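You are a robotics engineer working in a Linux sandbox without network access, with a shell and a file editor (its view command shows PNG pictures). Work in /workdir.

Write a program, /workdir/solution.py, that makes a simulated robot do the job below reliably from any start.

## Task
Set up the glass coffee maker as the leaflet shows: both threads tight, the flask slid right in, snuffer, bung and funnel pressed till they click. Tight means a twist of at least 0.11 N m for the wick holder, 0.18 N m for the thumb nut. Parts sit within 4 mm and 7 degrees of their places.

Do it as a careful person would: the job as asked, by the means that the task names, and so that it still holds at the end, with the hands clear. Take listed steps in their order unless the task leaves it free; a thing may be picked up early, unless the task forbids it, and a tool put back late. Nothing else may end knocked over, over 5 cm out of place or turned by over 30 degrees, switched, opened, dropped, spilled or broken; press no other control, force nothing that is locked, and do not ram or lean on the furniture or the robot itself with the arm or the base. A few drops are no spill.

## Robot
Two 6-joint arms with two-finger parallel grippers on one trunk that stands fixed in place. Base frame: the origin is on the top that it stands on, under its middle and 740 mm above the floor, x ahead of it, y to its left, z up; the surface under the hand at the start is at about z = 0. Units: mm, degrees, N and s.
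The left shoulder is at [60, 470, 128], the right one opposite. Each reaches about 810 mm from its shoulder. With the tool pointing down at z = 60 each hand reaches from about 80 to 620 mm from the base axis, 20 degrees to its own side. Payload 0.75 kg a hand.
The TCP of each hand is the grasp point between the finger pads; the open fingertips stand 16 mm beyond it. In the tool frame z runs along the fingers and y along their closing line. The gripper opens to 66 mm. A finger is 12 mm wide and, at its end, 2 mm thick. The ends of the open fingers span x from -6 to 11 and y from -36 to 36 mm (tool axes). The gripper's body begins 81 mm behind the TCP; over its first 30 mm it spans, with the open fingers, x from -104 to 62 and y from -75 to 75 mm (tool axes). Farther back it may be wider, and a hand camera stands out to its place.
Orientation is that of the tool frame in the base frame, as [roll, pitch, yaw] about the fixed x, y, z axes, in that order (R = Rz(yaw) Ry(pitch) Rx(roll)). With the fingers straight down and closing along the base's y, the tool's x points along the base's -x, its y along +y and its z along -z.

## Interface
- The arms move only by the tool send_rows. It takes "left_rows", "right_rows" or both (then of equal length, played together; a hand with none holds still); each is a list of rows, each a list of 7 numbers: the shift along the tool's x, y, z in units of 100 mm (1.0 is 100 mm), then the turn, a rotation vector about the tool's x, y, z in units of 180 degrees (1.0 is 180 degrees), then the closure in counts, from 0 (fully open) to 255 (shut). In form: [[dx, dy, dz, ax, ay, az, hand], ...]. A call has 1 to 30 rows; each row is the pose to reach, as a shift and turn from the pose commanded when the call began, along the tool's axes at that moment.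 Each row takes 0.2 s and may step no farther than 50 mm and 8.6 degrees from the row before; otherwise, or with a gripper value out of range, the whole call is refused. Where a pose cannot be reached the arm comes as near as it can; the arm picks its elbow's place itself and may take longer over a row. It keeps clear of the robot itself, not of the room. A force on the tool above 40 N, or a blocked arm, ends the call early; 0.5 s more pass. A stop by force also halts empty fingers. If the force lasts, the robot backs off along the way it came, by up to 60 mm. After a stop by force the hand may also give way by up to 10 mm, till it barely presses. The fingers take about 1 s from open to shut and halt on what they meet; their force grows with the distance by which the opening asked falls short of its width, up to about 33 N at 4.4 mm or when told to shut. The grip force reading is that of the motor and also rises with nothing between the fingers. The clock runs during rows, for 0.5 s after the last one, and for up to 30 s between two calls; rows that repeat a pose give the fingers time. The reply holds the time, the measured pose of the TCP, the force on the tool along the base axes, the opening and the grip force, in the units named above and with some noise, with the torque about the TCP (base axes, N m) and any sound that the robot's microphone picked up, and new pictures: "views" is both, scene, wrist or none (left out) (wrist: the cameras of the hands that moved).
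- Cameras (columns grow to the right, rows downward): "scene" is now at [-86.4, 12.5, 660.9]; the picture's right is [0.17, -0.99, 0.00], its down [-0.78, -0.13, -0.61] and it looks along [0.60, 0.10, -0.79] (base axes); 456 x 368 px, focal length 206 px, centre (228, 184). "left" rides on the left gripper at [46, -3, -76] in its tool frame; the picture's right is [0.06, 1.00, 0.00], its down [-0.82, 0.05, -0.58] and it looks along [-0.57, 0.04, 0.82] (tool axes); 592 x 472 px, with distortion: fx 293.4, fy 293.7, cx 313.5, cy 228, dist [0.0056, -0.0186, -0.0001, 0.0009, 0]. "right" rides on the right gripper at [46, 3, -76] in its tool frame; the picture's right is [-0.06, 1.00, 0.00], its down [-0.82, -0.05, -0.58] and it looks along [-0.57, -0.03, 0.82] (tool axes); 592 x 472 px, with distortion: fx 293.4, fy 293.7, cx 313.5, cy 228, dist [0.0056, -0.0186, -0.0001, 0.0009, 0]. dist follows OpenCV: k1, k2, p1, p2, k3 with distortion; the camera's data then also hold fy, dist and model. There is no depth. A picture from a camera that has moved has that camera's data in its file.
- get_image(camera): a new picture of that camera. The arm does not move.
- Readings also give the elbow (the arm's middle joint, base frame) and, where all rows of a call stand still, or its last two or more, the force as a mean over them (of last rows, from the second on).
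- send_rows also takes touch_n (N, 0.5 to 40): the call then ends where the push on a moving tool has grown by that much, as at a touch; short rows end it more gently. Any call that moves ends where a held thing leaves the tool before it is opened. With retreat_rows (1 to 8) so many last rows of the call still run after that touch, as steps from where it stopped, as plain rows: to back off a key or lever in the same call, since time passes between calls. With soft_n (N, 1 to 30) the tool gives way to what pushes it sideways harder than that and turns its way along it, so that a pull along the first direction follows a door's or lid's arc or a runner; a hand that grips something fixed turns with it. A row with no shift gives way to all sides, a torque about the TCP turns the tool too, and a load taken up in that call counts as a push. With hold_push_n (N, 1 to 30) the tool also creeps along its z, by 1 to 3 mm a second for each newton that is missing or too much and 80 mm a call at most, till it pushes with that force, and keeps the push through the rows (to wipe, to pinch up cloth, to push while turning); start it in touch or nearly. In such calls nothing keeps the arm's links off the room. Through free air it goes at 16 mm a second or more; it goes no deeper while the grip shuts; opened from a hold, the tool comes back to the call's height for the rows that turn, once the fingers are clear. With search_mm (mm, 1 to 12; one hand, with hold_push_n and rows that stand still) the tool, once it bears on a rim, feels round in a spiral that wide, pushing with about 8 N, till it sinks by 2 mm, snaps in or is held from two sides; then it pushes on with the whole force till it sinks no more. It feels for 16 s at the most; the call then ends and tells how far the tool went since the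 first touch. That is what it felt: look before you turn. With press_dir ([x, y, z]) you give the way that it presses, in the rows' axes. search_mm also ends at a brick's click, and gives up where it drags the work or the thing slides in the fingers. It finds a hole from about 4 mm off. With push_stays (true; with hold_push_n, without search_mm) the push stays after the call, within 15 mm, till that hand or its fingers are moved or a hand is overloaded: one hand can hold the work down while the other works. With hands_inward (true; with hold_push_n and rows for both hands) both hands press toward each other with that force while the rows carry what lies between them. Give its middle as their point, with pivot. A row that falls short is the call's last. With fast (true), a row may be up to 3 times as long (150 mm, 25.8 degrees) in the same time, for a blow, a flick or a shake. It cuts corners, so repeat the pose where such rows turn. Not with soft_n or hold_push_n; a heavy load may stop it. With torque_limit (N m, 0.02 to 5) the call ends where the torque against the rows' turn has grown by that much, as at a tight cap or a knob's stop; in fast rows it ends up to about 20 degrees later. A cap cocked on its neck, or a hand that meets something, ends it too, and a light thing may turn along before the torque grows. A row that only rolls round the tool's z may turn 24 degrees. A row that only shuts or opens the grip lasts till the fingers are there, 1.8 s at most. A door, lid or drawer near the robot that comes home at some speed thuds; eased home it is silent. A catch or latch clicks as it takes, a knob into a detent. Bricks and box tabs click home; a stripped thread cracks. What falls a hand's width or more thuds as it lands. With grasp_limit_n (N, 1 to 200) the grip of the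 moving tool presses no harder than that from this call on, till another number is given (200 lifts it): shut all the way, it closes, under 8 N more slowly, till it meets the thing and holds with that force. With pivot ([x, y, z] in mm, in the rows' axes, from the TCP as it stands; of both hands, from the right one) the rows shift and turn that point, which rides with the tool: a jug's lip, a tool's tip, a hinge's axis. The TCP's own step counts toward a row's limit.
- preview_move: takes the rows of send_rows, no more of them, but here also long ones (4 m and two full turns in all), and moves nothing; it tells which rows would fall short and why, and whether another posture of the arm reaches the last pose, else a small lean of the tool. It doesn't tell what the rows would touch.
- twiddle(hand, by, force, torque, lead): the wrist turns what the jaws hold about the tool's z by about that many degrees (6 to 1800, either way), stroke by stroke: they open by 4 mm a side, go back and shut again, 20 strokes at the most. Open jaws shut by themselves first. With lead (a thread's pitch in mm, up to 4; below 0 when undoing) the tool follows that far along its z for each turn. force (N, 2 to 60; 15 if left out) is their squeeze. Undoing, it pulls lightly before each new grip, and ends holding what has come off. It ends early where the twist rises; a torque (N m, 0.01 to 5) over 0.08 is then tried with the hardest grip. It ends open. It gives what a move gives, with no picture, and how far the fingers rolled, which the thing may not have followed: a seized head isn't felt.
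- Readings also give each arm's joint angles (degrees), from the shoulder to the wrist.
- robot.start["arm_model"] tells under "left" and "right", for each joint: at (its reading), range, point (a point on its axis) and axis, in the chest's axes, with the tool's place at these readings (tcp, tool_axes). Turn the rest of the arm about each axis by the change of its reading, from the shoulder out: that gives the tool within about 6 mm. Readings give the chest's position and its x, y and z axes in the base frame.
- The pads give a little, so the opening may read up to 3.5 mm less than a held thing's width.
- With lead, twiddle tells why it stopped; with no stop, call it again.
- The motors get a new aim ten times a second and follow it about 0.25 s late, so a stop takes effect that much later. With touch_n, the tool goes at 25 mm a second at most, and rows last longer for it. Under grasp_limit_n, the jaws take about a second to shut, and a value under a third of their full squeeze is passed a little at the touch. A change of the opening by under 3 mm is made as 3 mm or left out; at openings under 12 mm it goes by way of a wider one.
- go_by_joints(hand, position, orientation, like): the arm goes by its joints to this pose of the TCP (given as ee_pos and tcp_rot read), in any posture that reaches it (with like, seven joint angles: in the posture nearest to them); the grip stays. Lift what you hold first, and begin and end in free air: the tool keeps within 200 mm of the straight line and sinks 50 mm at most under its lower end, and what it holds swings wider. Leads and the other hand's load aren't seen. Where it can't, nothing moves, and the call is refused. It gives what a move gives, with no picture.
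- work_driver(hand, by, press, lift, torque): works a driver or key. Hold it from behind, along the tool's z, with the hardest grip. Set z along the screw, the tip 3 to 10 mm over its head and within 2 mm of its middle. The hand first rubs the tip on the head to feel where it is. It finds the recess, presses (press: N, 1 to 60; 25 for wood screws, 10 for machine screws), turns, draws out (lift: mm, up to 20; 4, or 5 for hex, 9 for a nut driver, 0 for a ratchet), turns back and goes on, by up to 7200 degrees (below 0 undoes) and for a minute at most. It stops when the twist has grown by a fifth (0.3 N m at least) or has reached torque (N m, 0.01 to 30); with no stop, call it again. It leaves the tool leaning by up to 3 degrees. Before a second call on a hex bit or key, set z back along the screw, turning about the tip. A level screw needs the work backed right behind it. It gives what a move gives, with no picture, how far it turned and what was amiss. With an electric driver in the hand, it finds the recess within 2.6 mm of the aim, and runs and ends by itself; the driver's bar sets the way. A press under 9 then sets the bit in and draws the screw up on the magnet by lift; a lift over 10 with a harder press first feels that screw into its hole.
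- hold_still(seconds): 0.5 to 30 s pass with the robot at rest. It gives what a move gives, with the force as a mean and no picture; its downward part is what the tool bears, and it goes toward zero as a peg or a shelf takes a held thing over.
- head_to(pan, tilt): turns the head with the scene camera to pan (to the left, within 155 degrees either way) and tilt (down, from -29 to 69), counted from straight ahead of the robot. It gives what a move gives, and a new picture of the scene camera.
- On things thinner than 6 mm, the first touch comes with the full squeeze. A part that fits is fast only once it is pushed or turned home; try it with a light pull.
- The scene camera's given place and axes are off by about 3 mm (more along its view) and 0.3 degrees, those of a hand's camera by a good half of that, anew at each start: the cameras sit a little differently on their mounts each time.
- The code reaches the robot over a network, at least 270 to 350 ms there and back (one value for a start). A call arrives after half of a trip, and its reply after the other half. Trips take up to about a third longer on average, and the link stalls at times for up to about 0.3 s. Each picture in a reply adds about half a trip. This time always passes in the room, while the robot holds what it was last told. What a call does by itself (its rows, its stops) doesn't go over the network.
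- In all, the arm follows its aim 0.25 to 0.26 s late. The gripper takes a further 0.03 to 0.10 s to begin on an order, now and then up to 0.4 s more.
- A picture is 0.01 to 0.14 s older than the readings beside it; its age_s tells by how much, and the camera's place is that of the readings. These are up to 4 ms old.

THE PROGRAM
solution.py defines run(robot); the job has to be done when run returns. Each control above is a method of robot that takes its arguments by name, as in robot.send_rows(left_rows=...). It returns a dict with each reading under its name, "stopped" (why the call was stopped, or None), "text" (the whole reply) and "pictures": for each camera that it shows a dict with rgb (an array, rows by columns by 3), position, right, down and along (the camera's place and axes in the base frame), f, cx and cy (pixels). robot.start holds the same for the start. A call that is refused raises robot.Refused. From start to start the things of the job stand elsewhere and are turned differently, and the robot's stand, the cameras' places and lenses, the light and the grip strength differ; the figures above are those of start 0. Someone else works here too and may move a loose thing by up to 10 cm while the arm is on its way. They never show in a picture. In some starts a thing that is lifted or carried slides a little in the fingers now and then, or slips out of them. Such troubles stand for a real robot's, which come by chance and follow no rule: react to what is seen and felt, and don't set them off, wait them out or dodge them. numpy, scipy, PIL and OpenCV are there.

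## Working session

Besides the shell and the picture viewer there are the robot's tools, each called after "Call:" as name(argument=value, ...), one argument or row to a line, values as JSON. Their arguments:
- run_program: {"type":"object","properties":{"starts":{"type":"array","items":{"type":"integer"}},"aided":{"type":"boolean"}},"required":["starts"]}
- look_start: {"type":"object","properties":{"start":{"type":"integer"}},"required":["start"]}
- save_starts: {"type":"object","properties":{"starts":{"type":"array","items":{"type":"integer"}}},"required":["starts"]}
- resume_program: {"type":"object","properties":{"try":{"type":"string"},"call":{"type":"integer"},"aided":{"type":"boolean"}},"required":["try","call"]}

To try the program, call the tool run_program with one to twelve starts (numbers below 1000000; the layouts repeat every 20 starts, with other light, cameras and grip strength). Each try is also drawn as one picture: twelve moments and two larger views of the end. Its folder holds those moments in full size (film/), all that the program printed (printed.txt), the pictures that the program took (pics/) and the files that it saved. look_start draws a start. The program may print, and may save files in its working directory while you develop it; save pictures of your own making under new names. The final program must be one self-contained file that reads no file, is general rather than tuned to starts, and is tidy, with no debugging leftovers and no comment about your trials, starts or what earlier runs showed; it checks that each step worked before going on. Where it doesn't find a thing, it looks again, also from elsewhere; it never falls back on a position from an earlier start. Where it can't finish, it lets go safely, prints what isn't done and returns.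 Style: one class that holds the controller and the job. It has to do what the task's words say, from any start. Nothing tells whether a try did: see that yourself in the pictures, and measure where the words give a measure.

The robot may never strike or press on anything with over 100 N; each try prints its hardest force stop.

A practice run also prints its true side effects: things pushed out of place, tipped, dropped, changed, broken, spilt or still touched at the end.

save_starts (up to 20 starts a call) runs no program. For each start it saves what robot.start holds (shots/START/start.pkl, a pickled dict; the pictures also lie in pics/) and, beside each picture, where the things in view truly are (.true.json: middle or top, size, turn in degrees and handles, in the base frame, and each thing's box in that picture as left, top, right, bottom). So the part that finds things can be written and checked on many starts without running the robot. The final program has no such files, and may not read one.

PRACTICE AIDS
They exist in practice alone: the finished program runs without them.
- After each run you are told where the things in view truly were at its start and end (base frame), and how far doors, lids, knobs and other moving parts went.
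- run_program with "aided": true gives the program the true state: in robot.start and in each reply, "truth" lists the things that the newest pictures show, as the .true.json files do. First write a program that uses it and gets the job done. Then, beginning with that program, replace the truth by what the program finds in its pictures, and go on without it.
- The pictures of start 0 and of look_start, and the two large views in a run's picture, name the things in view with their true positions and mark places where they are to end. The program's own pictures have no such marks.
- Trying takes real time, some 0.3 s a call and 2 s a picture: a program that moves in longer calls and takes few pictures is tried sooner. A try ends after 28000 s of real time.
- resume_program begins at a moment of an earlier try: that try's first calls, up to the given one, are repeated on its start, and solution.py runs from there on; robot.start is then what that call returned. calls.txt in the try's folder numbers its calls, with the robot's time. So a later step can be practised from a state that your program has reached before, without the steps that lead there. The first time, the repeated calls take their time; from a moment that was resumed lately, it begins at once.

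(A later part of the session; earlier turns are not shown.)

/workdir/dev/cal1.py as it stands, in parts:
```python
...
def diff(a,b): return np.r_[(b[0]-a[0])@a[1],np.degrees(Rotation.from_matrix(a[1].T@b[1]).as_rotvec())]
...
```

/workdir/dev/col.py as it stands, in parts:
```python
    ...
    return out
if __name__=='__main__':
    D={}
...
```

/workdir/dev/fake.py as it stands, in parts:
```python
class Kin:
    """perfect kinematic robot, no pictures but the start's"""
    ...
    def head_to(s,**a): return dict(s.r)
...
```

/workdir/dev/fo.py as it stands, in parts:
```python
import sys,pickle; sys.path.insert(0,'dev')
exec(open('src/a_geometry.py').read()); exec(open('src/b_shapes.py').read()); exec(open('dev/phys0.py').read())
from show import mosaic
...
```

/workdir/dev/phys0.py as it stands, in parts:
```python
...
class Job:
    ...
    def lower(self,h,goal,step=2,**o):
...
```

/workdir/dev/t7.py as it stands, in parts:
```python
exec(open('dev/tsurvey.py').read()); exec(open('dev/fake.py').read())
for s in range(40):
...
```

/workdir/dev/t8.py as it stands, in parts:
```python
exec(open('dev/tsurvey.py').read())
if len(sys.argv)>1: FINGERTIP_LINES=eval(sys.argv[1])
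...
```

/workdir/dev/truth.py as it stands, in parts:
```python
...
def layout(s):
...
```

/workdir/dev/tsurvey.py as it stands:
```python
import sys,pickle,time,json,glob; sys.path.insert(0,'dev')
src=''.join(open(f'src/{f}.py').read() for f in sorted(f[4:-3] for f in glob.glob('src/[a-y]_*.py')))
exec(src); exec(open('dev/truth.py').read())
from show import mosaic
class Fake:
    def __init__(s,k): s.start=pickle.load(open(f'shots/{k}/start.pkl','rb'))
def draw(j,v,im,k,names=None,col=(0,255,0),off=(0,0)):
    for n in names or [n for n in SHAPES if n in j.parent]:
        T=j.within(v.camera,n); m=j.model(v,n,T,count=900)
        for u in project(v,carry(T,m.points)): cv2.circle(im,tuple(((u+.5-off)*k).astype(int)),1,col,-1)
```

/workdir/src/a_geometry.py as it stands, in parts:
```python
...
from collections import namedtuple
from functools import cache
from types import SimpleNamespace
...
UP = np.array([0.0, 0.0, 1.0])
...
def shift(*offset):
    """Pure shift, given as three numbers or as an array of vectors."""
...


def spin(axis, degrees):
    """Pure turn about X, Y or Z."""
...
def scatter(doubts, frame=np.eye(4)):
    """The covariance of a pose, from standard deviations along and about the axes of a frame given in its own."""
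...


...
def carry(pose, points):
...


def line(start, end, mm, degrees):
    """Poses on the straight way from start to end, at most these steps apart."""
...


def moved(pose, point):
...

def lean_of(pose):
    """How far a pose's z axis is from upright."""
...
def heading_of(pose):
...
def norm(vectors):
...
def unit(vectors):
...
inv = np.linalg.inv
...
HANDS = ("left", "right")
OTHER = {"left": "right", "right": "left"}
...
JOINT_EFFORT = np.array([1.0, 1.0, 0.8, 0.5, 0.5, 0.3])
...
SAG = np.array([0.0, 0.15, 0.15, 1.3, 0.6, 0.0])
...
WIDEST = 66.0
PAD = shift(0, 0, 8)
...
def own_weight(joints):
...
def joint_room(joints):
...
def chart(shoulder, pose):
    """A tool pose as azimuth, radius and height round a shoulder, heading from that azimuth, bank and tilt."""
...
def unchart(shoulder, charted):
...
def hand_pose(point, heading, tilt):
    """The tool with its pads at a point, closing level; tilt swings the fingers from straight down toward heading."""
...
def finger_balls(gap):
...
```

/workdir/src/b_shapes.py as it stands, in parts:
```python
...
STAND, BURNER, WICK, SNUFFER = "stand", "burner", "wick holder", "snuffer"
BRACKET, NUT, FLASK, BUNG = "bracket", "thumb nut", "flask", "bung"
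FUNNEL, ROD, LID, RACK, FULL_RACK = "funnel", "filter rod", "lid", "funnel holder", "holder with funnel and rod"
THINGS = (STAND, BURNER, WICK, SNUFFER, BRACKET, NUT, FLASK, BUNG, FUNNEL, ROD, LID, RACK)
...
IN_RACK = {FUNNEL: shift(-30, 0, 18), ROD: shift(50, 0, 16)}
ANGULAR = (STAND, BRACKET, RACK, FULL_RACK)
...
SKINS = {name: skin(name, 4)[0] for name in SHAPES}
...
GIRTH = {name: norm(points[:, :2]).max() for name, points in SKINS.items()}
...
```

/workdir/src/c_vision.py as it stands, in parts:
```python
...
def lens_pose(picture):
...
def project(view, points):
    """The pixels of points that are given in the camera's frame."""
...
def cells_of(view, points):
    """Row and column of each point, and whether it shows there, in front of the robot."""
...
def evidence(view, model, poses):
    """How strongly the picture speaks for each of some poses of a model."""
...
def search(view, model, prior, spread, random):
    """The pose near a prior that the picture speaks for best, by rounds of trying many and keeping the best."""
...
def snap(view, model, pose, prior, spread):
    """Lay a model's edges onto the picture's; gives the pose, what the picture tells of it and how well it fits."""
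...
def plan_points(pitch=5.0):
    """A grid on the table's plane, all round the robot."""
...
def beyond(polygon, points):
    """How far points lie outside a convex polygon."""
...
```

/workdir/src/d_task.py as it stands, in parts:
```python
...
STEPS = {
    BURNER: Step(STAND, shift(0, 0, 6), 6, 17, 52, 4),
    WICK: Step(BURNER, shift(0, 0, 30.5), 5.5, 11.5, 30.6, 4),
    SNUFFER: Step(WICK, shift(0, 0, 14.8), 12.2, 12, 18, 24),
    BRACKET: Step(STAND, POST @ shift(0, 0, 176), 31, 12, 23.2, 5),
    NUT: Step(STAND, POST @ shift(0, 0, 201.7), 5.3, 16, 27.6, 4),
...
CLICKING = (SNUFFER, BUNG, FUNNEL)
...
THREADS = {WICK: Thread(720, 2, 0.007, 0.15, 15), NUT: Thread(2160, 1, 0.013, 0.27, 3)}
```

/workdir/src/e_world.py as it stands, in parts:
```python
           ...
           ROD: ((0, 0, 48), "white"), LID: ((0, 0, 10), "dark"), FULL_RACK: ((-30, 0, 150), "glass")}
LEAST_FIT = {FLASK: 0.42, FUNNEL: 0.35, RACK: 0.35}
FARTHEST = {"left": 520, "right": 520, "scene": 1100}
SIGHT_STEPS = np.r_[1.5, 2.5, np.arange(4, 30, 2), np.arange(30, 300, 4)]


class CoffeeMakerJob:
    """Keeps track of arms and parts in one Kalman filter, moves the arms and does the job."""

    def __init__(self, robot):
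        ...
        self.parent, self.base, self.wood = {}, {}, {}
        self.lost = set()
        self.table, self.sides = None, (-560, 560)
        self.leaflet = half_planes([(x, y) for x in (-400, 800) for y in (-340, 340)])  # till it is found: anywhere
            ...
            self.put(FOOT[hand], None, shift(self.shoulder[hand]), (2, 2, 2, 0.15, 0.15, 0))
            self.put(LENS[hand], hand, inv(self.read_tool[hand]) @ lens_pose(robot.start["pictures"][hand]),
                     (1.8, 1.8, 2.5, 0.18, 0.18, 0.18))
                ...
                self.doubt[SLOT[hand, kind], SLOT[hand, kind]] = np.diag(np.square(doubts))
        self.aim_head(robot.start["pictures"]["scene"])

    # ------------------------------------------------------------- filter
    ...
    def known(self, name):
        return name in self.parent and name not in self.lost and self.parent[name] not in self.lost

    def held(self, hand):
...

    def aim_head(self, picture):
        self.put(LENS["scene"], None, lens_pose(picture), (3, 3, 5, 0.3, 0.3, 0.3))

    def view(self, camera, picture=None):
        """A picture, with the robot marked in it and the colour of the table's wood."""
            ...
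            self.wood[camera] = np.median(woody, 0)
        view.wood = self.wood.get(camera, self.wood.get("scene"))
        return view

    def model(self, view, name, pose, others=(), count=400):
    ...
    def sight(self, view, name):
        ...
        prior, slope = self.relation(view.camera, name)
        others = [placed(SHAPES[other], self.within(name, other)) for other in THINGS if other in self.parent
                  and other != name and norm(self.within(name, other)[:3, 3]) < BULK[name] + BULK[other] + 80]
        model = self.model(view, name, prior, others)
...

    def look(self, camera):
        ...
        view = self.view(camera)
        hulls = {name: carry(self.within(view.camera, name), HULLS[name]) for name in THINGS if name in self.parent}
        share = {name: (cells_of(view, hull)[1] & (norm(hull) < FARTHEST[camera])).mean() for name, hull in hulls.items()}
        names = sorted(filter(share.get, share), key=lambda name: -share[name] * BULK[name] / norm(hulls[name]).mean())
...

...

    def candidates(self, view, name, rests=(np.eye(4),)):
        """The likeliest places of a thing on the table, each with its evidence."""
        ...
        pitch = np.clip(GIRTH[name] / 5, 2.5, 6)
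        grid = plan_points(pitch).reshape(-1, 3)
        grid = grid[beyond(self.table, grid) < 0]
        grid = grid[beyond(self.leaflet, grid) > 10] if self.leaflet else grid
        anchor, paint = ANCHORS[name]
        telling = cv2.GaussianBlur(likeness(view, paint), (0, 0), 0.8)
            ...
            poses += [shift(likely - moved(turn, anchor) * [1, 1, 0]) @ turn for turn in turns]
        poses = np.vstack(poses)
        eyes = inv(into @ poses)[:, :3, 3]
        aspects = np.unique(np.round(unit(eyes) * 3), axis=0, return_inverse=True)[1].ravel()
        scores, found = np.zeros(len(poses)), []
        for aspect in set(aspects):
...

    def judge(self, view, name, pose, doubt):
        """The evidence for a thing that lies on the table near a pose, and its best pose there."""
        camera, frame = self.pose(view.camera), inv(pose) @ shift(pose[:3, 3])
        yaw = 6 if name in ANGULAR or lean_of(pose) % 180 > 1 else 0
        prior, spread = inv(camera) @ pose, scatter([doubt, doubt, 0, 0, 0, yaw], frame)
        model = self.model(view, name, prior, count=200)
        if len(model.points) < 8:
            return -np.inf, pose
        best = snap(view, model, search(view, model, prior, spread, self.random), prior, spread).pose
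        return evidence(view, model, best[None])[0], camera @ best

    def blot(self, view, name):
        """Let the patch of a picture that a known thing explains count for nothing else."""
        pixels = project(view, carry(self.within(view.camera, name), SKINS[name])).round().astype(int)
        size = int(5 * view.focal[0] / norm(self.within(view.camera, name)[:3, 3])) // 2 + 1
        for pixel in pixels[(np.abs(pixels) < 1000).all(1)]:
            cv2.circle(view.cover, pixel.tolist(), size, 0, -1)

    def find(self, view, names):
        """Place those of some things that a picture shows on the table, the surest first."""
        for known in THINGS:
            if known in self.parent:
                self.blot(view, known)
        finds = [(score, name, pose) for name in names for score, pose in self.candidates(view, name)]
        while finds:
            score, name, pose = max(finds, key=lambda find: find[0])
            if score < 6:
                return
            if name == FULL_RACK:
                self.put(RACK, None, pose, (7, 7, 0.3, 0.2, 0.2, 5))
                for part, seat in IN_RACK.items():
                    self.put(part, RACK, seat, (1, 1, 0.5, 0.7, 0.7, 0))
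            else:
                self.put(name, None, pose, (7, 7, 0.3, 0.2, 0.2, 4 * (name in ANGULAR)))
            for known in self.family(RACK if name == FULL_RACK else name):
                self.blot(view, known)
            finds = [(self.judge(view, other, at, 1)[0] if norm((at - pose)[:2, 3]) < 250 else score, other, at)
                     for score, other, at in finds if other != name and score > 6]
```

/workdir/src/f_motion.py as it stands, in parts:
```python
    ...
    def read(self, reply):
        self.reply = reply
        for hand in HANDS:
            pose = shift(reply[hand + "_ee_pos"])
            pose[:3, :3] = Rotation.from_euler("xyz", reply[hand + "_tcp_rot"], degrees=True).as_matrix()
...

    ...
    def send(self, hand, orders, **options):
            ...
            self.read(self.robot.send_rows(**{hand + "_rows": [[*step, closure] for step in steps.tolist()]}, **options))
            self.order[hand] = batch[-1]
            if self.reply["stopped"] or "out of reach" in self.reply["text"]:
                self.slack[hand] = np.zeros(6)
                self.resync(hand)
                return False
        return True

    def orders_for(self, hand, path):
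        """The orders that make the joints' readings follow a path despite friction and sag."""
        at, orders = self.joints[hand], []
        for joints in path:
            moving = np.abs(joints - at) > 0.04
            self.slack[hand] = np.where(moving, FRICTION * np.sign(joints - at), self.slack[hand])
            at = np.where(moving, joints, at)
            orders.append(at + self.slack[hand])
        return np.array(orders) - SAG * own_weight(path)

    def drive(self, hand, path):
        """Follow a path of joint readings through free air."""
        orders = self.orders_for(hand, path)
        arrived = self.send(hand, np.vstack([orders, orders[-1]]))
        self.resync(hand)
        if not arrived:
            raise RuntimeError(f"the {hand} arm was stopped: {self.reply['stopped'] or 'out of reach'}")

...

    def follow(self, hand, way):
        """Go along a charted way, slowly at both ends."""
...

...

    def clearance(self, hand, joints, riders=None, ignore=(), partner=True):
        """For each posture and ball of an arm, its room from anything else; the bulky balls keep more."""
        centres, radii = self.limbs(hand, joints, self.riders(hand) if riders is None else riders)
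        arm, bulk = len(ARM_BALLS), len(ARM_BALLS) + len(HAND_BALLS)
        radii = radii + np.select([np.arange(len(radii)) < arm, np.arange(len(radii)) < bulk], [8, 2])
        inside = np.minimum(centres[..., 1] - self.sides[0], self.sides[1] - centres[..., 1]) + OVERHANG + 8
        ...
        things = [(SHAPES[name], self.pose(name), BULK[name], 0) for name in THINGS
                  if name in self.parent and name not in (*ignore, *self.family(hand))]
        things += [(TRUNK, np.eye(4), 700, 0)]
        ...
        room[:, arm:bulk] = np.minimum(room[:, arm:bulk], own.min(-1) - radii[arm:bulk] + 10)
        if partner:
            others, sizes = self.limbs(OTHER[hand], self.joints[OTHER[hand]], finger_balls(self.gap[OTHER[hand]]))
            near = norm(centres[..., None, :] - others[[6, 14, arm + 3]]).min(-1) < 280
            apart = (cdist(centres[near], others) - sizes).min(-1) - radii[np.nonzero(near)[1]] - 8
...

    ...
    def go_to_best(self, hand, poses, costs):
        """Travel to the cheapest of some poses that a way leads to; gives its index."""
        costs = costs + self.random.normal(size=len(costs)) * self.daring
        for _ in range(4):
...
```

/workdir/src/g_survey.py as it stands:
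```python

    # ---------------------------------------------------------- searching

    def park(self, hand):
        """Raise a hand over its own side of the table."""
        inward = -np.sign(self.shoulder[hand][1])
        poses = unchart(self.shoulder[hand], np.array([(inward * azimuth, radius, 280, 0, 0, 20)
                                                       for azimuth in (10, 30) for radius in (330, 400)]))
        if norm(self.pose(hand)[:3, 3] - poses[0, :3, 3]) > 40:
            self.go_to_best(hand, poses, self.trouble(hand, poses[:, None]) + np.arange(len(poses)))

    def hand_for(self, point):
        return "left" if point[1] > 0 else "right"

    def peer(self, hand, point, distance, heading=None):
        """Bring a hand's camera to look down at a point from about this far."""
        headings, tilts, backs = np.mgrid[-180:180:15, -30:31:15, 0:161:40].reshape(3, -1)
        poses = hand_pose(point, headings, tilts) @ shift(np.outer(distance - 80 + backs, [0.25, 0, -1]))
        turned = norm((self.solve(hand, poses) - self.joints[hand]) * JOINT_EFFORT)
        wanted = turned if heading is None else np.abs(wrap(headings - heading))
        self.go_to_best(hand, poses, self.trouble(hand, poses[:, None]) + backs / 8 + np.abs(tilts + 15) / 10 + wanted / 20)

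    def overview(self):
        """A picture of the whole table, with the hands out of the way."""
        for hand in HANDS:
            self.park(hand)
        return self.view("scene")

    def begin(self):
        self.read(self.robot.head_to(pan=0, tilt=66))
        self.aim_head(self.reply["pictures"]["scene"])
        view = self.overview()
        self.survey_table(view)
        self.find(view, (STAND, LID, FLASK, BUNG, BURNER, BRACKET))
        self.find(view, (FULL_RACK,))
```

```bash
cd /workdir; python3 - <<'E'
def sub(path,a,b,n=1):
    s=open(path).read(); assert a in s,(path,a); open(path,'w').write(s.replace(a,b,n))
p='src/e_world.py'
sub(p,'''        self.lost = set()
''','''        self.lost = set(THINGS).difference(IN_RACK)
''')
sub(p,'''        self.aim_head(robot.start["pictures"]["scene"])
''','''        for name in THINGS:
            self.put(name, RACK if name in IN_RACK else None, IN_RACK.get(name, NOWHERE), (1, 1, 0.5, 0.7, 0.7, 0))
''')
sub(p,'''        return name in self.parent and name not in self.lost and self.parent[name] not in self.lost
''','''        return not any(name in self.family(lost) for lost in self.lost)
''')
sub(p,"for other in THINGS if other in self.parent\n                  and other != name and","for other in THINGS if other != name\n                  and")
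sub(p," for name in THINGS if name in self.parent}"," for name in THINGS}")
sub(p,"norm(hull) < FARTHEST[camera]","norm(hull) < view.reach")
sub(p,'''FARTHEST = {"left": 520, "right": 520, "scene": 1100}
''','''NOWHERE = shift(0, 0, -5000)
''')
sub(p,'''        view.wood = self.wood.get(camera, self.wood.get("scene"))
''','''        view.wood = self.wood.get(camera, self.wood.get("scene"))
        view.reach = 1100 if camera == "scene" else 520
''')
sub(p,'''    def aim_head(self, picture):
        self.put(LENS["scene"], None, lens_pose(picture), (3, 3, 5, 0.3, 0.3, 0.3))

''','')
sub(p,'''        grid = grid[beyond(self.table, grid) < 0]
''','''        grid = grid[(beyond(self.table, grid) < 0) & (norm(carry(into, grid)) < reach_for(view, name))]
''')
s=open(p).read()
a=s.index('    def judge(')
s=s[:a]+'''    def judge(self, view, name, pose, doubt):
        """How sure it is that a thing lies on the table near a pose, and its best pose there."""
        camera, frame = self.pose(view.camera), inv(pose) @ shift(pose[:3, 3])
        yaw = 6 if name in ANGULAR or lean_of(pose) % 180 > 1 else 0
        prior, spread = inv(camera) @ pose, scatter([doubt, doubt, 1, 0, 0, yaw], frame)
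        model = self.model(view, name, prior, count=200)
        if len(model.points) < 8:
            return 0, pose
        fit = snap(view, model, search(view, model, prior, spread, self.random), prior, spread)
        sureness = evidence(view, model, fit.pose[None])[0] * fit.fit * (fit.fit > LEAST_FIT.get(name, 0.58))
        return sureness * (2 if name == FULL_RACK else 1), camera @ fit.pose

    def blot(self, view, names):
        """Let the patches of a picture that known things explain count for nothing else."""
        for name in names:
            pose = self.within(view.camera, name)
            pixels = project(view, carry(pose, SKINS[name])).round().astype(int)
            for pixel in pixels[(np.abs(pixels) < 1000).all(1)]:
                cv2.circle(view.cover, pixel.tolist(), int(2.5 * view.focal[0] / norm(pose[:3, 3])) + 1, 0, -1)

    def find(self, view):
        """Place those missing things that a picture shows on the table, the surest first; gives their names."""
        self.blot(view, filter(self.known, THINGS) if self.lost else ())
        finds, found = [], []
        for name in filter(self.lost.__contains__, THINGS):
            shape = FULL_RACK if name == RACK else name
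            finds += [(score, name, shape, pose) for score, pose in self.candidates(view, shape) if score > SURE]
        while finds:
            _, name, _, pose = max(finds, key=lambda find: find[0])
            self.put(name, view.camera, inv(self.pose(view.camera)) @ pose, (3, 3, 3, 1, 1, 3 * (name in ANGULAR)))
            self.pin(name, None, shift(-pose[2, 3] * UP) @ pose, (np.inf, np.inf, 0.3, 0.2, 0.2, np.inf))
            self.lost.remove(name)
            found += [member for member in self.family(name) if self.sight(view, member)]
            self.blot(view, self.family(name))
            finds = [(self.judge(view, shape, at, 1)[0] if norm((at - pose)[:2, 3]) < 250 else score, other, shape, at)
                     for score, other, shape, at in finds if other != name]
            finds = [find for find in finds if find[0] > SURE]
        return found
'''
s=s.replace('''LEAST_FIT = {FLASK: 0.42, FUNNEL: 0.35, RACK: 0.35}
''','''LEAST_FIT = {FLASK: 0.42, FUNNEL: 0.35, RACK: 0.3, FULL_RACK: 0.35}
SURE = 13
''').replace('''

class CoffeeMakerJob:''','''

def reach_for(view, name):
    """How far off a camera can tell a thing from others."""
    return 380 if GIRTH[name] < 16 else view.reach


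class CoffeeMakerJob:''').replace('''        poses = np.vstack(poses)
''','''        poses = np.vstack(poses)
        if not len(poses):
            return []
''')
open(p,'w').write(s)

p='src/f_motion.py'
sub(p,'''        self.reply = reply
''','''        self.reply = reply
        self.heard += "".join(line for line in reply["text"].splitlines() if "heard" in line)
''')
sub(p,'''            self.order[hand] = batch[-1]
            if self.reply["stopped"] or "out of reach" in self.reply["text"]:
                self.slack[hand] = np.zeros(6)
                self.resync(hand)
                return False
        return True
''','''            self.order[hand] = batch[-1]
            halted = self.reply["stopped"] or "out of reach" in self.reply["text"]
            if halted:
                self.slack[hand] = np.zeros(6)
                self.resync(hand)
            self.mind_load(hand)
            if halted:
                return False
        return True

    def mind_load(self, hand):
        """Notice when the fingers have shut on nothing."""
        name = self.held(hand)
        if name and self.gap[hand] < 1:
            self.put(name, None, shift(self.pose(name)[:3, 3] * [1, 1, 0]), np.zeros(6))
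            self.lost.add(name)
            raise RuntimeError(f"the {name} slipped out of the fingers")

    def grip(self, hand, opening):
        opening = min(opening, WIDEST)
        if opening != self.opening[hand]:
            self.opening[hand] = opening
            self.send(hand, self.order[hand][None])
''')
sub(p,'''    def follow(self, hand, way):''','''    def press(self, hand, force, tip=PAD[:3, 3]):
        """Make a point of the tool exert a force from where it is, and no other."""
        joints = self.joints[hand]
        order = joints + self.slack[hand] - SAG * own_weight(joints) + self.bearing(hand, joints, force, tip)
        self.send(hand, np.linspace(self.order[hand], order, 4)[[1, 2, 3, 3]])

    def follow(self, hand, way):''')
sub(p,"def clearance(self, hand, joints, riders=None, ignore=(), partner=True):","def clearance(self, hand, joints, riders=None, ignore=(), partner=None):")
sub(p,'''its room from anything else; the bulky balls keep more."""''','''its room from anything else; the bulky balls keep more.

        The other arm is taken in the postures given as partner, else as it stands.
        """''')
sub(p,"if name in self.parent and name not in (*ignore","if name not in (*ignore")
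sub(p,'''        if partner:
            others, sizes = self.limbs(OTHER[hand], self.joints[OTHER[hand]], finger_balls(self.gap[OTHER[hand]]))
''','''        for posture in [self.joints[OTHER[hand]]] if partner is None else partner:
            others, sizes = self.limbs(OTHER[hand], posture, finger_balls(self.gap[OTHER[hand]]))
''')
sub(p,'''        """Travel to the cheapest of some poses that a way leads to; gives its index."""
''','''        """Travel to the cheapest of some poses that a way leads to; gives its index."""
''')
open('src/g_survey.py','w').write('''
    # ---------------------------------------------------------- searching

    def park(self, hand):
        """Raise a hand over its own side of the table."""
        inward = -np.sign(self.shoulder[hand][1])
        poses = unchart(self.shoulder[hand], np.array([(inward * azimuth, radius, 280, 0, 0, 20)
                                                       for azimuth in (10, 30) for radius in (330, 400)]))
        if norm(self.pose(hand)[:3, 3] - poses[:, :3, 3]).min() > 40:
            self.go_to_best(hand, poses, self.trouble(hand, poses[:, None]) + np.arange(len(poses)))

    def peer(self, hand, point, distance, elevation, across=np.zeros(3), partner=None):
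        """Give a hand's camera a free view of a point from about this far and high, and across a direction."""
        headings, tilts = np.mgrid[-180:180:15, -45:76:10].reshape(2, -1)
        lens, poses, costs = self.base[LENS[hand]], [], []
        for stretch in (1, 1.25, 1.6):
            sightline = carry(lens, np.outer(np.linspace(0, stretch * distance, 21), unit(np.array([0, -0.28, 1]))))
            tools = shift(point) @ spin(Z, headings) @ spin(Y, 180 - tilts) @ shift(-sightline[-1])
            rays = unit(moved(tools, lens[:3, 3]) - point)
            riders = np.vstack([self.riders(hand), np.c_[sightline[2:15], np.zeros(13)]])
            poses.append(tools)
            costs.append(self.trouble(hand, tools[:, None], riders=riders, partner=partner) + 30 * (stretch - 1)
                         + np.abs(np.degrees(np.arcsin(rays[:, 2])) - elevation) / 3 + 25 * (rays @ across) ** 2
                         + norm((self.solve(hand, tools) - self.joints[hand]) * JOINT_EFFORT) / 30)
        self.go_to_best(hand, np.vstack(poses), np.concatenate(costs))
        return self.look(hand)

    def overlook(self, point):
        """Look down at a point of the table with the nearer hand, from above any tall thing that is missing."""
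        hand = "left" if point[1] > 0 else "right"
        self.park(OTHER[hand])
        self.grip(hand, WIDEST)
        return self.peer(hand, point, 380 if self.lost & {STAND, FLASK, RACK} else 280, 70)

    def seek(self, name):
        """Make sure that a thing's place is known: try where it was, what the head sees, then all of the table."""
        if self.known(name):
            return
        root = next(lost for lost in self.lost if name in self.family(lost))
        spots = [self.pose(root)[:3, 3]] * bool(self.pose(root)[2, 3] > -100)
        for hand in HANDS:
            self.park(hand)
        view = self.look("scene")
        guesses = self.candidates(view, FULL_RACK if root == RACK else root, view.reach)
        spots += [pose[:3, 3] * [1, 1, 0] for _, pose in sorted(guesses, key=lambda guess: -guess[0])[:3]]
        sweep = self.table_points(60)
        sweep = sweep[np.min([norm(sweep - shoulder * [1, 1, 0]) for shoulder in self.shoulder.values()], 0) > 130]
        spots = np.array(spots + sorted(sweep, key=lambda spot: norm(spot - (spots or sweep)[0]))).reshape(-1, 3)
        while len(spots) and not self.known(name):
            spot, spots = spots[0], spots[1:]
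            with suppress(RuntimeError):
                view = self.overlook(spot)
                ahead = carry(inv(self.pose(view.camera)), spots[:, None] + 25 * np.vstack([np.eye(3), -np.eye(2, 3)]))
                spots = spots[~(cells_of(view, ahead)[1] & (norm(ahead) < reach_for(view, root))).all(1)]
        if not self.known(name):
            raise RuntimeError(f"the {name} is nowhere to be seen")

    def begin(self):
        """Survey the table, and let both hands' cameras find how their arms truly stand."""
        self.read(self.robot.head_to(pan=0, tilt=66))
        self.put(LENS["scene"], None, lens_pose(self.reply["pictures"]["scene"]), (3, 3, 5, 0.3, 0.3, 0.3))
        for hand in HANDS:
            self.park(hand)
        view = self.view("scene")
        self.survey_table(view)
        self.find(view)
        for hand in HANDS:
            self.fit_fingers(hand)
        self.seek(STAND)
        for hand in HANDS:
            self.park(OTHER[hand])
            self.peer(hand, self.pose(STAND)[:3, 3], 380, 60)
        for name in (RACK, FLASK):
            self.seek(name)
''')
p='src/e_world.py'
sub(p,'''    def candidates(self, view, name, rests=(np.eye(4),)):''','''    def table_points(self, pitch):
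        """A grid over the table, without the leaflet's place."""
        grid = plan_points(pitch).reshape(-1, 3)
        grid = grid[beyond(self.table, grid) < 0]
        return grid[beyond(self.leaflet, grid) > 10] if self.leaflet else grid

    def candidates(self, view, name, reach, rests=(np.eye(4),)):''')
sub(p,'''        grid = plan_points(pitch).reshape(-1, 3)
        grid = grid[(beyond(self.table, grid) < 0) & (norm(carry(into, grid)) < reach_for(view, name))]
        grid = grid[beyond(self.leaflet, grid) > 10] if self.leaflet else grid
''','''        grid = self.table_points(pitch)
        grid = grid[norm(carry(into, grid)) < reach]
''')
sub(p,'''            finds += [(score, name, shape, pose) for score, pose in self.candidates(view, shape) if score > SURE]
''','''            finds += [(score, name, shape, pose) for score, pose in self.candidates(view, shape, reach_for(view, name))
                      if score > SURE]
''')
sub('src/a_geometry.py','from functools import cache','from contextlib import suppress\nfrom functools import cache')
E
cat >> src/d_task.py <<'E'

# How far things may give way, along and about their own axes, when something is fitted onto them.
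PLAY = {STAND: (2, 2, 0, 0, 0, 1.5), BURNER: (0.7, 0.7, 0, 0, 0, 0), BRACKET: (0.2, 0.2, 0, 0.3, 0.3, 0.7),
        FLASK: (1.5, 1.5, 0.2, 1, 1, 0)}
RIM, NECK, SPARE_GAP = 32.5, 105, 11


def approach(name):
    """A part's way to its seat, as offsets from there; it is lined up at the second and let go at the last."""
    if name == FLASK:
        return np.array([(85, 0, 4), (55, 0, 4), (-1.5, 0, 4), (-1.5, 0, -1)])
    return np.outer([STEPS[name].entry + 25, STEPS[name].entry + 3, 12 * (name == ROD)], UP)


def nose(name):
    """The point of a part that has to find its way in."""
    return UP * NECK * (name == FLASK)


def grasp_of(name, heading, tilt, aside=0):
    """The tool's pose in a part's frame; the pads rise with the tilt, so that the fingers reach no lower."""
    angle = np.radians(np.abs(tilt))
    height = STEPS[name].grip + np.maximum(8 * np.cos(angle) + 6 * np.sin(angle) - 8, 0) * (name != FUNNEL)
    return spin(Z, heading) @ hand_pose(np.stack(np.broadcast_arrays(0, aside, height), -1), 0, tilt)


def grasps_of(name):
    """Kinds of grasp with their drawbacks; in each, the tool's poses that differ by a turn about the part's axis."""
    headings = np.arange(0, 360, 15)
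    if name == FUNNEL:
        return [(abs(tilt - 50) / 2, grasp_of(name, headings, tilt, aside))
                for tilt in (40, 45, 50, 55, 60) for aside in (-RIM, RIM)]
    turns = [[0], [180]] if name == BRACKET else [headings]
    return [(abs(tilt - 5) / 6, grasp_of(name, turn, tilt)) for tilt in range(-30, 61, 10) for turn in turns]
E
cat > src/h_skills.py <<'E'

    # ------------------------------------------------------------ fitting

    def seat_of(self, name):
        """Where a part belongs on its base, turned about its own axis as it is now."""
        seat = STEPS[name].seat
        if name in THREADS:
            seat = seat @ shift(-UP * THREADS[name].pitch * min(self.turned[name], THREADS[name].run) / 360)
        return seat @ spin(Z, heading_of(inv(seat) @ self.within(STEPS[name].base, name)) * (name != BRACKET))

    def misfit(self, name, offset=np.zeros(3)):
        """How far a part's nose is from its place, in its base's axes, and how far the part leans."""
        actual, wanted = self.within(STEPS[name].base, name), shift(offset) @ self.seat_of(name)
        return moved(actual, nose(name)) - moved(wanted, nose(name)), lean_of(inv(wanted) @ actual)

    def sits(self, name, offset=np.zeros(3)):
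        miss, lean = self.misfit(name, offset)
        return abs(miss[2]) < 1.6 and norm(miss[:2]) < 3 and lean < 4

    def aim(self, hand, name, offset):
        """The tool's pose that brings its part to an offset from the seat."""
        return self.pose(STEPS[name].base) @ shift(offset) @ self.seat_of(name) @ inv(self.within(hand, name))

    def disturb(self, name):
        """Allow that whatever a part sits on has given way."""
        while name in STEPS:
            name = STEPS[name].base
            self.loosen(name, PLAY.get(name, np.zeros(6)), shift(nose(name)))

    def allow_slip(self, hand, name, scale=1.0):
        self.loosen(name, scale * np.array([2, 0.3, 2, 1, 4, 1]), inv(self.within(hand, name)) @ PAD)

    def check_load(self, hand, name):
        """See how a part lies in the fingers now."""
        for scale in (1, 3):
            self.allow_slip(hand, name, scale)
            if name in self.look(hand).seen:
                return
        raise RuntimeError(f"the {name} does not show between the fingers")

    def placings(self, hand, name, grasps, **surroundings):
        """For tool poses in a part's frame, where the tool begins its way to the seat and what that way costs."""
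        step = STEPS[name]
        poses = self.pose(step.base) @ shift(approach(name)) @ step.seat @ grasps[:, None]
        poses = np.concatenate([poses, poses[:, -1:] @ shift(0, 0, -30)], 1)
        costs = self.trouble(hand, poses, riders=finger_balls(step.width + SPARE_GAP), ignore=[name], **surroundings)
        if name == FUNNEL:  # pressed from the side of the fork's mouth, it does not drive the flask out
            costs += 6 - 6 * (inv(self.pose(BRACKET) @ STEPS[FLASK].seat) @ poses[:, -2] @ PAD)[:, 0, 3] / RIM
        return poses[:, 0], costs

    def go_over(self, name):
        """Choose the hand and grasp that suit both picking a part and placing it, and go there."""
        gap, lift = min(STEPS[name].width + 24, WIDEST), shift(UP * max(40, STEPS[name].entry + 13))
        options = {}
        for hand in HANDS:
            options[hand] = []
            for drawback, grasps in grasps_of(name):
                poses = self.pose(name) @ grasps
                costs = self.trouble(hand, poses[:, None] @ shift(np.outer([0, -25, -70], UP)),
                                     riders=finger_balls(gap), partner=[])
                costs += self.trouble(hand, (lift @ poses)[:, None], ignore=[name], partner=[])
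                if costs.min() < np.inf:
                    costs += drawback + self.placings(hand, name, grasps, partner=[])[1].min()
                options[hand].append(costs)
        grasps = np.vstack([grasps for _, grasps in grasps_of(name)])
        hand = min(HANDS, key=lambda hand: np.concatenate(options[hand]).min() + self.daring * self.random.normal())
        self.park(OTHER[hand])
        self.grip(hand, gap)
        poses = self.pose(name) @ grasps @ shift(0, 0, -70)
        return hand, grasps[self.go_to_best(hand, poses, np.concatenate(options[hand]))], lift

    def shut_on(self, hand, name, grasp):
        goal = self.pose(name) @ grasp
        self.settle(hand, goal, goal[:3, 2])
        self.grip(hand, 0)
        if not max(0.7 * STEPS[name].width, 1) < self.gap[hand] < STEPS[name].width + 5:
            raise RuntimeError(f"the fingers missed the {name}")

    def pick(self, name):
        """Take a part and lift it; gives the hand that has it."""
        self.seek(name)
        planned = self.pose(name)
        hand, grasp, lift = self.go_over(name)
        for back in (22, 5):
            if name not in self.look(hand).seen or norm((self.pose(name) - planned)[:3, 3]) > 15:
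                raise RuntimeError(f"the {name} is not where it was")
            self.glide(hand, self.pose(name) @ grasp @ shift(0, 0, -back))
        self.shut_on(hand, name, grasp)
        self.attach(name, hand)
        self.base[name] = shift(0, -(self.base[name] @ grasp)[1, 3], 0) @ self.base[name]
        self.glide(hand, lift @ self.pose(hand))
        self.check_load(hand, name)
        return hand

    def doubt_at_nose(self, name):
        """The level direction in which a part's nose is least sure against its base, as long as the doubt."""
        pose, slope = self.relation(STEPS[name].base, name)
        slope = (self.pose(name)[:3, :3] @ (slope[:3] + np.cross(np.radians(slope[3:]).T, nose(name)).T))[:2]
        values, vectors = np.linalg.eigh(slope @ self.doubt @ slope.T)
        return np.r_[vectors[:, 1], 0] * np.sqrt(values[1])

    def watch(self, hand, name):
        """Let the free hand look from the side at where the other's part goes in; true if it found a place for that."""
        way = approach(name)
        point = moved(self.pose(STEPS[name].base) @ shift(way[-2]) @ STEPS[name].seat, nose(name))
        postures = self.solve(hand, self.aim(hand, name, way))
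        self.grip(OTHER[hand], WIDEST)
        try:
            self.peer(OTHER[hand], point, 150, 20, unit(self.doubt_at_nose(name)), postures)
        except RuntimeError:
            self.park(OTHER[hand])
            return False
        return True

    def line_up(self, hand, name):
        """Carry a part to the start of its way in; gives the hands whose cameras see it there."""
        self.seek(STAND)
        self.park(OTHER[hand])
        turns = spin(Z, np.arange(0, 360, 360 if name == BRACKET else 10))
        self.go_to_best(hand, *self.placings(hand, name, turns @ inv(self.within(hand, name))))
        self.check_load(hand, name)
        cameras = [hand] + [OTHER[hand]] * self.watch(hand, name)
        way = approach(name)
        onward = self.pose(STEPS[name].base)[:3, :3] @ unit(way[2] - way[1])
        for attempt in range(6):
            tip = moved(self.within(hand, name), nose(name))
            self.glide(hand, self.aim(hand, name, way[1] - unit(way[2] - way[1]) * 4))
            self.settle(hand, self.aim(hand, name, way[1]), onward, tip)
            self.allow_slip(hand, name, 0.05)
            seen = [thing for camera in cameras for thing in self.look(camera).seen]
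            if name not in seen or STEPS[name].base not in seen and STAND not in seen:
                raise RuntimeError(f"the {name} and its place do not show together")
            if norm(self.doubt_at_nose(name)) > 0.6 and attempt < 2:
                cameras = [hand] + [OTHER[hand]] * self.watch(hand, name)
            if norm(np.cross(self.misfit(name, way[1])[0], unit(way[2] - way[1]))) < 0.7 + 0.1 * attempt:
                return cameras
        raise RuntimeError(f"the {name} does not come into line")

    def slide_in(self, hand, name):
        """Move a part along its way in, in short steps; true unless it catches on something."""
        way = approach(name)
        stations = np.vstack([np.linspace(a, b, int(norm(b - a) / 7) + 2)[1:] for a, b in zip(way[1:], way[2:])])
        last = self.pose(hand)
        for goal in self.aim(hand, name, stations):
            path = self.solve(hand, np.vstack([line(last, goal, 2.5, 1), [goal]]))
            if not self.send(hand, self.orders_for(hand, path)) or norm((self.pose(hand) - goal)[:3, 3]) > 6:
                return False
            last = goal
        return True

    def press_home(self, hand, name):
        """Press a part into its seat, harder and harder if it has to click; true unless it fails to."""
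        push = STEPS[name].push
        for force in np.r_[np.arange(9, push, 3), push, push] if name in CLICKING else [push]:
            way = -UP
            if name == FUNNEL:  # aimed at the fork, the push does not tip the flask
                way = unit(moved(self.pose(FLASK), nose(FLASK)) - (self.pose(hand) @ PAD)[:3, 3])
            self.press(hand, force * way)
            if name in CLICKING and "snap" in self.heard:
                break
        self.press(hand, np.zeros(3))
        return name not in CLICKING or "snap" in self.heard

    def install(self, name):
        """Put a part in its place and see that it stays there."""
        hand = self.parent[name] if self.parent[name] in HANDS else self.pick(name)
        cameras = self.line_up(hand, name)
        above, self.heard = self.pose(hand), ""
        fitted = self.slide_in(hand, name) and self.press_home(hand, name)
        self.disturb(name)
        self.allow_slip(hand, name, 0.5)
        for camera in cameras:
            self.look(camera)
        if not fitted or not (name in CLICKING or self.sits(name, approach(name)[-1])):
            self.glide(hand, above, 4)
            raise RuntimeError(f"the {name} did not go in")
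        self.attach(name, STEPS[name].base)
        self.base[name] = shift(-UP * approach(name)[-1, 2]) @ self.base[name]
        self.grip(hand, STEPS[name].width + SPARE_GAP)
        self.glide(hand, self.pose(hand) @ shift(0, 0, -35))
        self.disturb(name)
        self.loosen(name, (1, 1, 1.5, 2, 2, 1 * (name == BRACKET)), shift(nose(name)))
        seen = [thing for camera in cameras for thing in self.look(camera).seen]
        if name not in seen or not self.sits(name):
            raise RuntimeError(f"the {name} does not sit in its place")
        self.settle_in(name)

    def settle_in(self, name):
        doubts = np.add(PLAY.get(name, 0), (0.4, 0.4, 0.3, 0.5, 0.5, 0.5 if name == BRACKET else np.inf))
        self.pin(name, STEPS[name].base, self.seat_of(name), doubts)

    # ----------------------------------------------------------- screwing

    def widest_stroke(self, name):
        """The hand that can turn a part farthest in one go, and its poses in the part's frame along that stroke."""
        strokes = []
        for hand in HANDS:
            azimuth = chart(self.shoulder[hand], self.pose(name))[0] - heading_of(self.pose(name))
            for tilt in range(-20, 41, 5):
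                grasps = grasp_of(name, azimuth + np.arange(175, -180, -5), tilt)
                joints = self.solve(hand, self.pose(name) @ grasps)
                room = self.clearance(hand, joints, finger_balls(STEPS[name].width + SPARE_GAP), [name], [])
                fine = (joint_room(joints) > 4) & (room.min(1) > 2) & (room[:, :-16].min(1) > 8)
                fine[1:] &= np.abs(np.diff(joints, axis=0)).max(1) < 12
                for first, end in np.flatnonzero(np.diff(np.r_[0, fine, 0])).reshape(-1, 2):
                    spare = max(end - first - 45, 0) // 2
                    worth = end - first - 2 * spare - abs(tilt) / 3 + self.daring * self.random.normal()
                    strokes += [(worth, hand, grasps[first + spare:end - spare])] * int(end - first > 6)
        if not strokes:
            raise RuntimeError(f"neither hand has room to turn the {name}")
        return max(strokes, key=lambda stroke: stroke[0])[1:]

    def hold_stand(self, hand, partner):
        """Press the stand's foot onto the table with shut fingers."""
        self.grip(hand, 0)
        places, headings, tilts = np.mgrid[-90:91:30, -180:180:20, 10:51:10].reshape(3, -1)
        touches = hand_pose(moved(spin(Z, places), (46, 0, 12)), headings, tilts) @ inv(PAD)
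        poses = self.pose(STAND) @ shift(np.outer([45, 14], UP)) @ touches[:, None]
        costs = self.trouble(hand, poses, partner=partner) + np.abs(places) / 30 + np.abs(tilts - 30) / 10
        touch = touches[self.go_to_best(hand, poses[:, 0], costs)]
        self.look(hand)
        self.glide(hand, self.pose(STAND) @ touch, 4)
        for force in (8, 15, 15):
            self.press(hand, -force * UP, 2 * PAD[:3, 3])

    def twist(self, hand):
        """The torque about the upright that the tool's roll joint feels."""
        axis = self.read_tool[hand][:3, 2]
        return axis @ self.reply[hand + "_torque"] / axis[2]

    def swing(self, hand, name, tool, start, end, push=0, **options):
        """Turn the tool clockwise about a part's axis, between two angles from a pose; true if it got there."""
        angles = np.r_[np.linspace(start, end, int(abs(end - start) / 7) + 2)[1:], end]
        centre = shift(self.pose(name)[:3, 3])
        path = self.solve(hand, centre @ spin(Z, -angles) @ inv(centre) @ tool)
        return self.send(hand, self.orders_for(hand, path) + self.bearing(hand, path, -push * UP), **options)

    def stroke(self, hand, name, span, idle):
        """Turn a gripped part, step by step once it nears its seat; true when it is tight."""
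        thread, tool, angle, twist = THREADS[name], self.pose(hand), 0, 0
        self.press(hand, -thread.push * UP)
        while angle < span:
            free = thread.run - 120 - self.turned[name]
            step = min(span - angle, max(free, 0.6 * (thread.twist - twist) / thread.stiffness, 2))
            if not self.swing(hand, name, tool, angle, angle + step, thread.push, **{"torque_limit": 0.1} if step > 20 else {}):
                self.turned[name] = max(self.turned[name], thread.run - 120)
                return False
            angle += step
            self.turned[name] += step
            twists = [self.twist(hand)]
            while twists[0] - idle > thread.twist - 0.04 and len(twists) < 4:
                self.read(self.robot.hold_still(seconds=0.5))
                twists.append(self.twist(hand))
            twist = np.mean(twists) - idle
            if twist > thread.twist:
                return True
        return False

    def screw(self, name):
        """Turn a part down its thread, stroke by stroke, till it is tight."""
        hand, grasps = self.widest_stroke(name)
        span, gap = 5 * (len(grasps) - 1), STEPS[name].width + SPARE_GAP
        self.park(OTHER[hand])
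        if name == NUT:  # the post stands at the stand's edge, where a push on the nut would not keep the stand still
            self.hold_stand(OTHER[hand], [self.joints[hand], *self.solve(hand, self.pose(name) @ grasps[::6])])
        self.grip(hand, gap)
        middle = len(grasps) // 2
        self.go_to_best(hand, self.pose(name) @ grasps[[middle]] @ shift(0, 0, -35), np.zeros(1))
        self.look(hand)
        self.glide(hand, self.pose(name) @ grasps[middle], 5)
        tool, idle = self.pose(hand), []
        for angle in range(0, 15, 3):
            self.swing(hand, name, tool, angle, angle + 3)
            idle.append(self.twist(hand))
        tight = False
        while not tight:
            if self.turned[name] > THREADS[name].run + 720:
                raise RuntimeError(f"the {name} does not get tight")
            turned = (heading_of(self.pose(name) @ grasps[0]) - heading_of(self.pose(hand)) + 30) % 360 - 30
            self.swing(hand, name, self.pose(name) @ grasps[0], turned, 0)
            self.resync(hand)
            self.look(hand)
            self.shut_on(hand, name, grasps[0])
            tight = self.stroke(hand, name, span, np.mean(idle))
            self.press(hand, np.zeros(3))
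            self.grip(hand, gap)
            self.disturb(name)
            self.base[name][2, 3] = self.seat_of(name)[2, 3]
        self.glide(hand, self.pose(hand) @ shift(0, 0, -35))
        self.loosen(name, (0.5, 0.5, 2, 1, 1, 0))
        if name not in self.look(hand).seen or not self.sits(name):
            raise RuntimeError(f"the {name} is not screwed down")
        self.settle_in(name)

    # ------------------------------------------------------------ the job

    def withdraw(self):
        """Let go of whatever is not being carried, and back away from it."""
        for hand in HANDS:
            if not self.held(hand) and self.clearance(hand, self.joints[hand][None]).min() < 8:
                self.press(hand, np.zeros(3))
                self.grip(hand, max(self.opening[hand], self.gap[hand] + SPARE_GAP))
                self.glide(hand, self.pose(hand) @ shift(0, 0, -35))

    def persist(self, action, name):
        """Try a step till it works, each time more freely."""
        for attempt in range(8):
            self.daring = 3 * attempt
            try:
                self.withdraw()
                return action(name)
            except (RuntimeError, self.robot.Refused) as mishap:
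                print(f"{name}: {mishap}")
        raise RuntimeError(f"gave up on the {name}")

    def work(self):
        self.begin()
        for name in STEPS:
            self.persist(self.install, name)
            if name in THREADS:
                self.persist(self.screw, name)
        self.withdraw()
        for hand in HANDS:
            self.park(hand)
E
cat > dev/t11.py <<'E'
exec(open('dev/tsurvey.py').read()); exec(open('dev/fake.py').read())
class Mock(CoffeeMakerJob):
    def look(s,c): return SimpleNamespace(seen=list(THINGS))
    def press(s,*a): s.heard='snap'
    def allow_slip(s,*a): pass
    def doubt_at_nose(s,n):
        h=s.parent[n]; return .1*unit((s.pose(n)-s.pose(LENS[h]))[:3,3]*[1,1,0]+1e-3)
    def shut_on(s,h,n,g):
        s.robot.width[h]=STEPS[n].width; CoffeeMakerJob.shut_on(s,h,n,g); s.robot.width[h]=0 if s.mode=='screw' else s.robot.width[h]
    def grip(s,h,o):
        if o: s.robot.width[h]=0
        CoffeeMakerJob.grip(s,h,o)
    def twist(s,h): return max(0,s.turned[s.cur]-THREADS[s.cur].run)*THREADS[s.cur].stiffness if s.opening[h]==0 else 0
    def go_to_best(s,h,p,c):
        b=CoffeeMakerJob.go_to_best(s,h,p,c); f=sys._getframe(1).f_code.co_name
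        if f!='park':
            ch=chart(s.shoulder[h],p[b]); e=''
            if f=='peer': r=s.pose(LENS[h])[:3,3]-sys._getframe(1).f_locals['point']; e=f" d{norm(r):.0f} el{np.degrees(np.arcsin(r[2]/norm(r))):.0f}"
            s.out.append(f"{f[:4]} {h[0]} t{ch[5]:.0f} c{c[b]:.0f}{e}")
        return b
    def widest_stroke(s,n):
        h,g=CoffeeMakerJob.widest_stroke(s,n); s.out.append(f'span{5*len(g)-5}'); return h,g
Kin.hold_still=lambda s,**a:dict(s.r); Kin.Refused=KeyError
def setup(k):
    r=Kin(k); j=Mock(r); j.out=[]
    j.put(LENS['scene'],None,lens_pose(r.start['pictures']['scene']),np.ones(6)); j.survey_table(j.view('scene',r.start['pictures']['scene']))
    j.sides={17:(-660,560),0:(-575,660),4:(-575,660),10:(-575,660)}.get(k%20,(-600,600))
    for h in HANDS: j.bias[SLOT[h,'flex']]=0
    for n,T in layout(k).items():
        if n in THINGS and n not in IN_RACK: j.put(n,None,T,np.ones(6))
    j.lost=set(); return r,j
if __name__=='__main__':
  for k in map(int,sys.argv[1:]):
    r,j=setup(k); t0=time.time(); print('== layout',k)
    try:
        for n in STEPS:
            j.cur=n; j.out=[]; c0=r.r['clock']; t1=time.time(); j.mode='put'; j.persist(j.install,n)
            if n in THREADS: j.mode='screw'; j.persist(j.screw,n)
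            print(f"  {n[:7]:8}{r.r['clock']-c0:4.0f}s {time.time()-t1:3.0f}cpu",' | '.join(j.out),flush=True)
    except RuntimeError as e: print('FAIL',e,j.out)
    print('total',round(r.r['clock']),r.calls,round(time.time()-t0))
E
export OMP_NUM_THREADS=1 OPENBLAS_NUM_THREADS=1; time python3 dev/t11.py 1
```

```text
== layout 1
  burner    44s   1cpu go_o r t-30 c91 | line r t-30 c40 | peer l t35 c28 d187 el36
  wick ho  167s   2cpu go_o l t-30 c65 | line l t-30 c20 | peer r t45 c21 d150 el26 | span200 | scre l t30 c0
  snuffer   50s   1cpu go_o r t-30 c74 | line r t-30 c33 | peer l t45 c21 d150 el26
  bracket   48s   1cpu go_o r t-10 c75 | line r t-10 c28 | peer l t65 c24 d187 el6
  thumb n  297s   2cpu go_o r t-30 c34 | line r t-30 c4 | peer l t55 c5 d150 el16 | span220 | hold l t50 c22 | scre r t0 c0
  flask     72s   1cpu go_o l t-30 c96 | line l t-30 c41 | peer r t45 c14 d150 el26
  bung      60s   2cpu go_o l t-30 c62 | line l t-30 c40 | peer r t45 c13 d150 el26
  funnel    69s   1cpu go_o l t40 c58 | line l t40 c3 | peer r t55 c8 d150 el16
filter rod: no clear way for the left arm
filter rod: no clear way for the left arm
filter rod: no clear way for the left arm
filter rod: no clear way for the left arm
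filter rod: no clear way for the left arm
filter rod: no clear way for the left arm
filter rod: no clear way for the left arm
filter rod: no clear way for the left arm
FAIL gave up on the filter rod []
total 816 321 12
real	0m12.913s
user	0m12.682s
sys	0m0.132s
```

```bash
cd /workdir; cat > dev/t12.py <<'E'
exec(open('dev/t11.py').read().split("if __name__")[0])
for k in (1,0,17,9):
    r,j=setup(k)
    for n in STEPS:
        if n==ROD: break
        j.put(n,STEPS[n].base,STEPS[n].seat,np.ones(6))
    h='right' if k==17 else 'left'
    print('layout',k)
    for t in range(20,81,10):
        G=grasp_of(ROD,np.arange(0,360,15),t); P=j.pose(FUNNEL)@shift(np.outer([152,139,130,20,12],UP))@STEPS[ROD].seat@G[:,None]
        q=j.solve(h,P); jr=joint_room(q); cl=j.clearance(h,q.reshape(-1,6),finger_balls(24),[ROD],[]).min(1).reshape(jr.shape)
        b=np.argmax(np.minimum(jr.min(1),5)+cl.min(1)); print(t,jr[b].round(),cl[b].round(1), 'pick',j.trouble(h,(j.pose(ROD)@G)[:,None],riders=finger_balls(37),partner=[]).min().round())
E
python3 dev/t12.py
```

```text
layout 1
20 [-3. -3. -3. 23. 25.] [89.7 91.2 92.3 13.2  9.1] pick 17.0
30 [-3. -3. -3. 19. 21.] [84.5 85.1 85.5 12.6  6.9] pick 17.0
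40 [-0. 19. 25. 49. 47.] [129.1 142.  142.    9.3   4.3] pick 18.0
50 [25. 32. 36. 48. 47.] [142.  142.  141.    6.3  -0.8] pick 18.0
60 [31. 37. 40. 54. 54.] [142.  142.  141.9   1.5  -6.5] pick 18.0
70 [27. 30. 31. 39. 40.] [132.6 133.9 134.9  -4.5  -6.5] pick 18.0
80 [ 8. 18. 20. 24. 24.] [113.9 111.8 111.3  -6.5  -6.5] pick 18.0
layout 0
20 [-3. -3. -3. -3. -3.] [84.2 86.  87.3 -2.7 -3.3] pick 17.0
30 [-3. -3. -3. 11. 18.] [109.9 109.8 109.4  12.6   6.9] pick 17.0
40 [-3. -3. -3. -3.  4.] [105.  108.9 111.1   6.1   4.3] pick 18.0
50 [-3. -3. -3. 26. 29.] [115.7 113.4 111.9   6.3  -0.8] pick 18.0
60 [23. 30. 34. 34. 33.] [140.6 141.9 133.6   1.5  -6.5] pick 18.0
70 [28. 34. 37. 45. 44.] [139.2 135.7 131.3  -4.5  -6.5] pick 18.0
80 [20. 26. 30. 43. 43.] [128.3 129.8 130.6  -6.5  -6.5] pick 18.0
layout 17
20 [-3. -3. -3. 28. 30.] [84.9 86.4 87.5 13.2  9.1] pick 17.0
30 [-3. -3. -3. 27. 29.] [90.2 90.8 91.3 12.6  6.9] pick 17.0
40 [15. 25. 30. 54. 53.] [128.4 126.6 125.4   9.3   4.3] pick 18.0
50 [29. 34. 36. 55. 54.] [113.1 111.3 110.    6.3  -0.8] pick 18.0
60 [28. 30. 32. 44. 45.] [62.1 60.7 59.8  1.5 -6.5] pick 18.0
70 [20. 21. 22. 30. 30.] [12.2 10.6  9.5 -4.5 -6.5] pick 18.0
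80 [41. 41. 42. 45. 45.] [45.5 44.4 43.6 -6.5 -6.5] pick 18.0
layout 9
20 [-3. -3. -3. 20. 23.] [90.2 91.8 92.9 13.2  9.1] pick 17.0
30 [-3. -3. -3. 24. 26.] [90.8 91.5 92.  12.6  6.9] pick 17.0
40 [ 8. 21. 27. 50. 48.] [137.7 142.  142.    9.3   4.3] pick 18.0
50 [18. 27. 32. 54. 55.] [142.  142.  142.    6.3  -0.8] pick 20.0
60 [20. 28. 30. 44. 44.] [132.4 135.2 137.1   1.5  -6.5] pick 36.0
70 [ 6. 18. 21. 29. 30.] [114.4 114.3 114.8  -4.5  -6.5] pick 52.0
80 [25. 25. 26. 29. 30.] [121.4 121.4 121.6  -6.5  -6.5] pick 54.0
```

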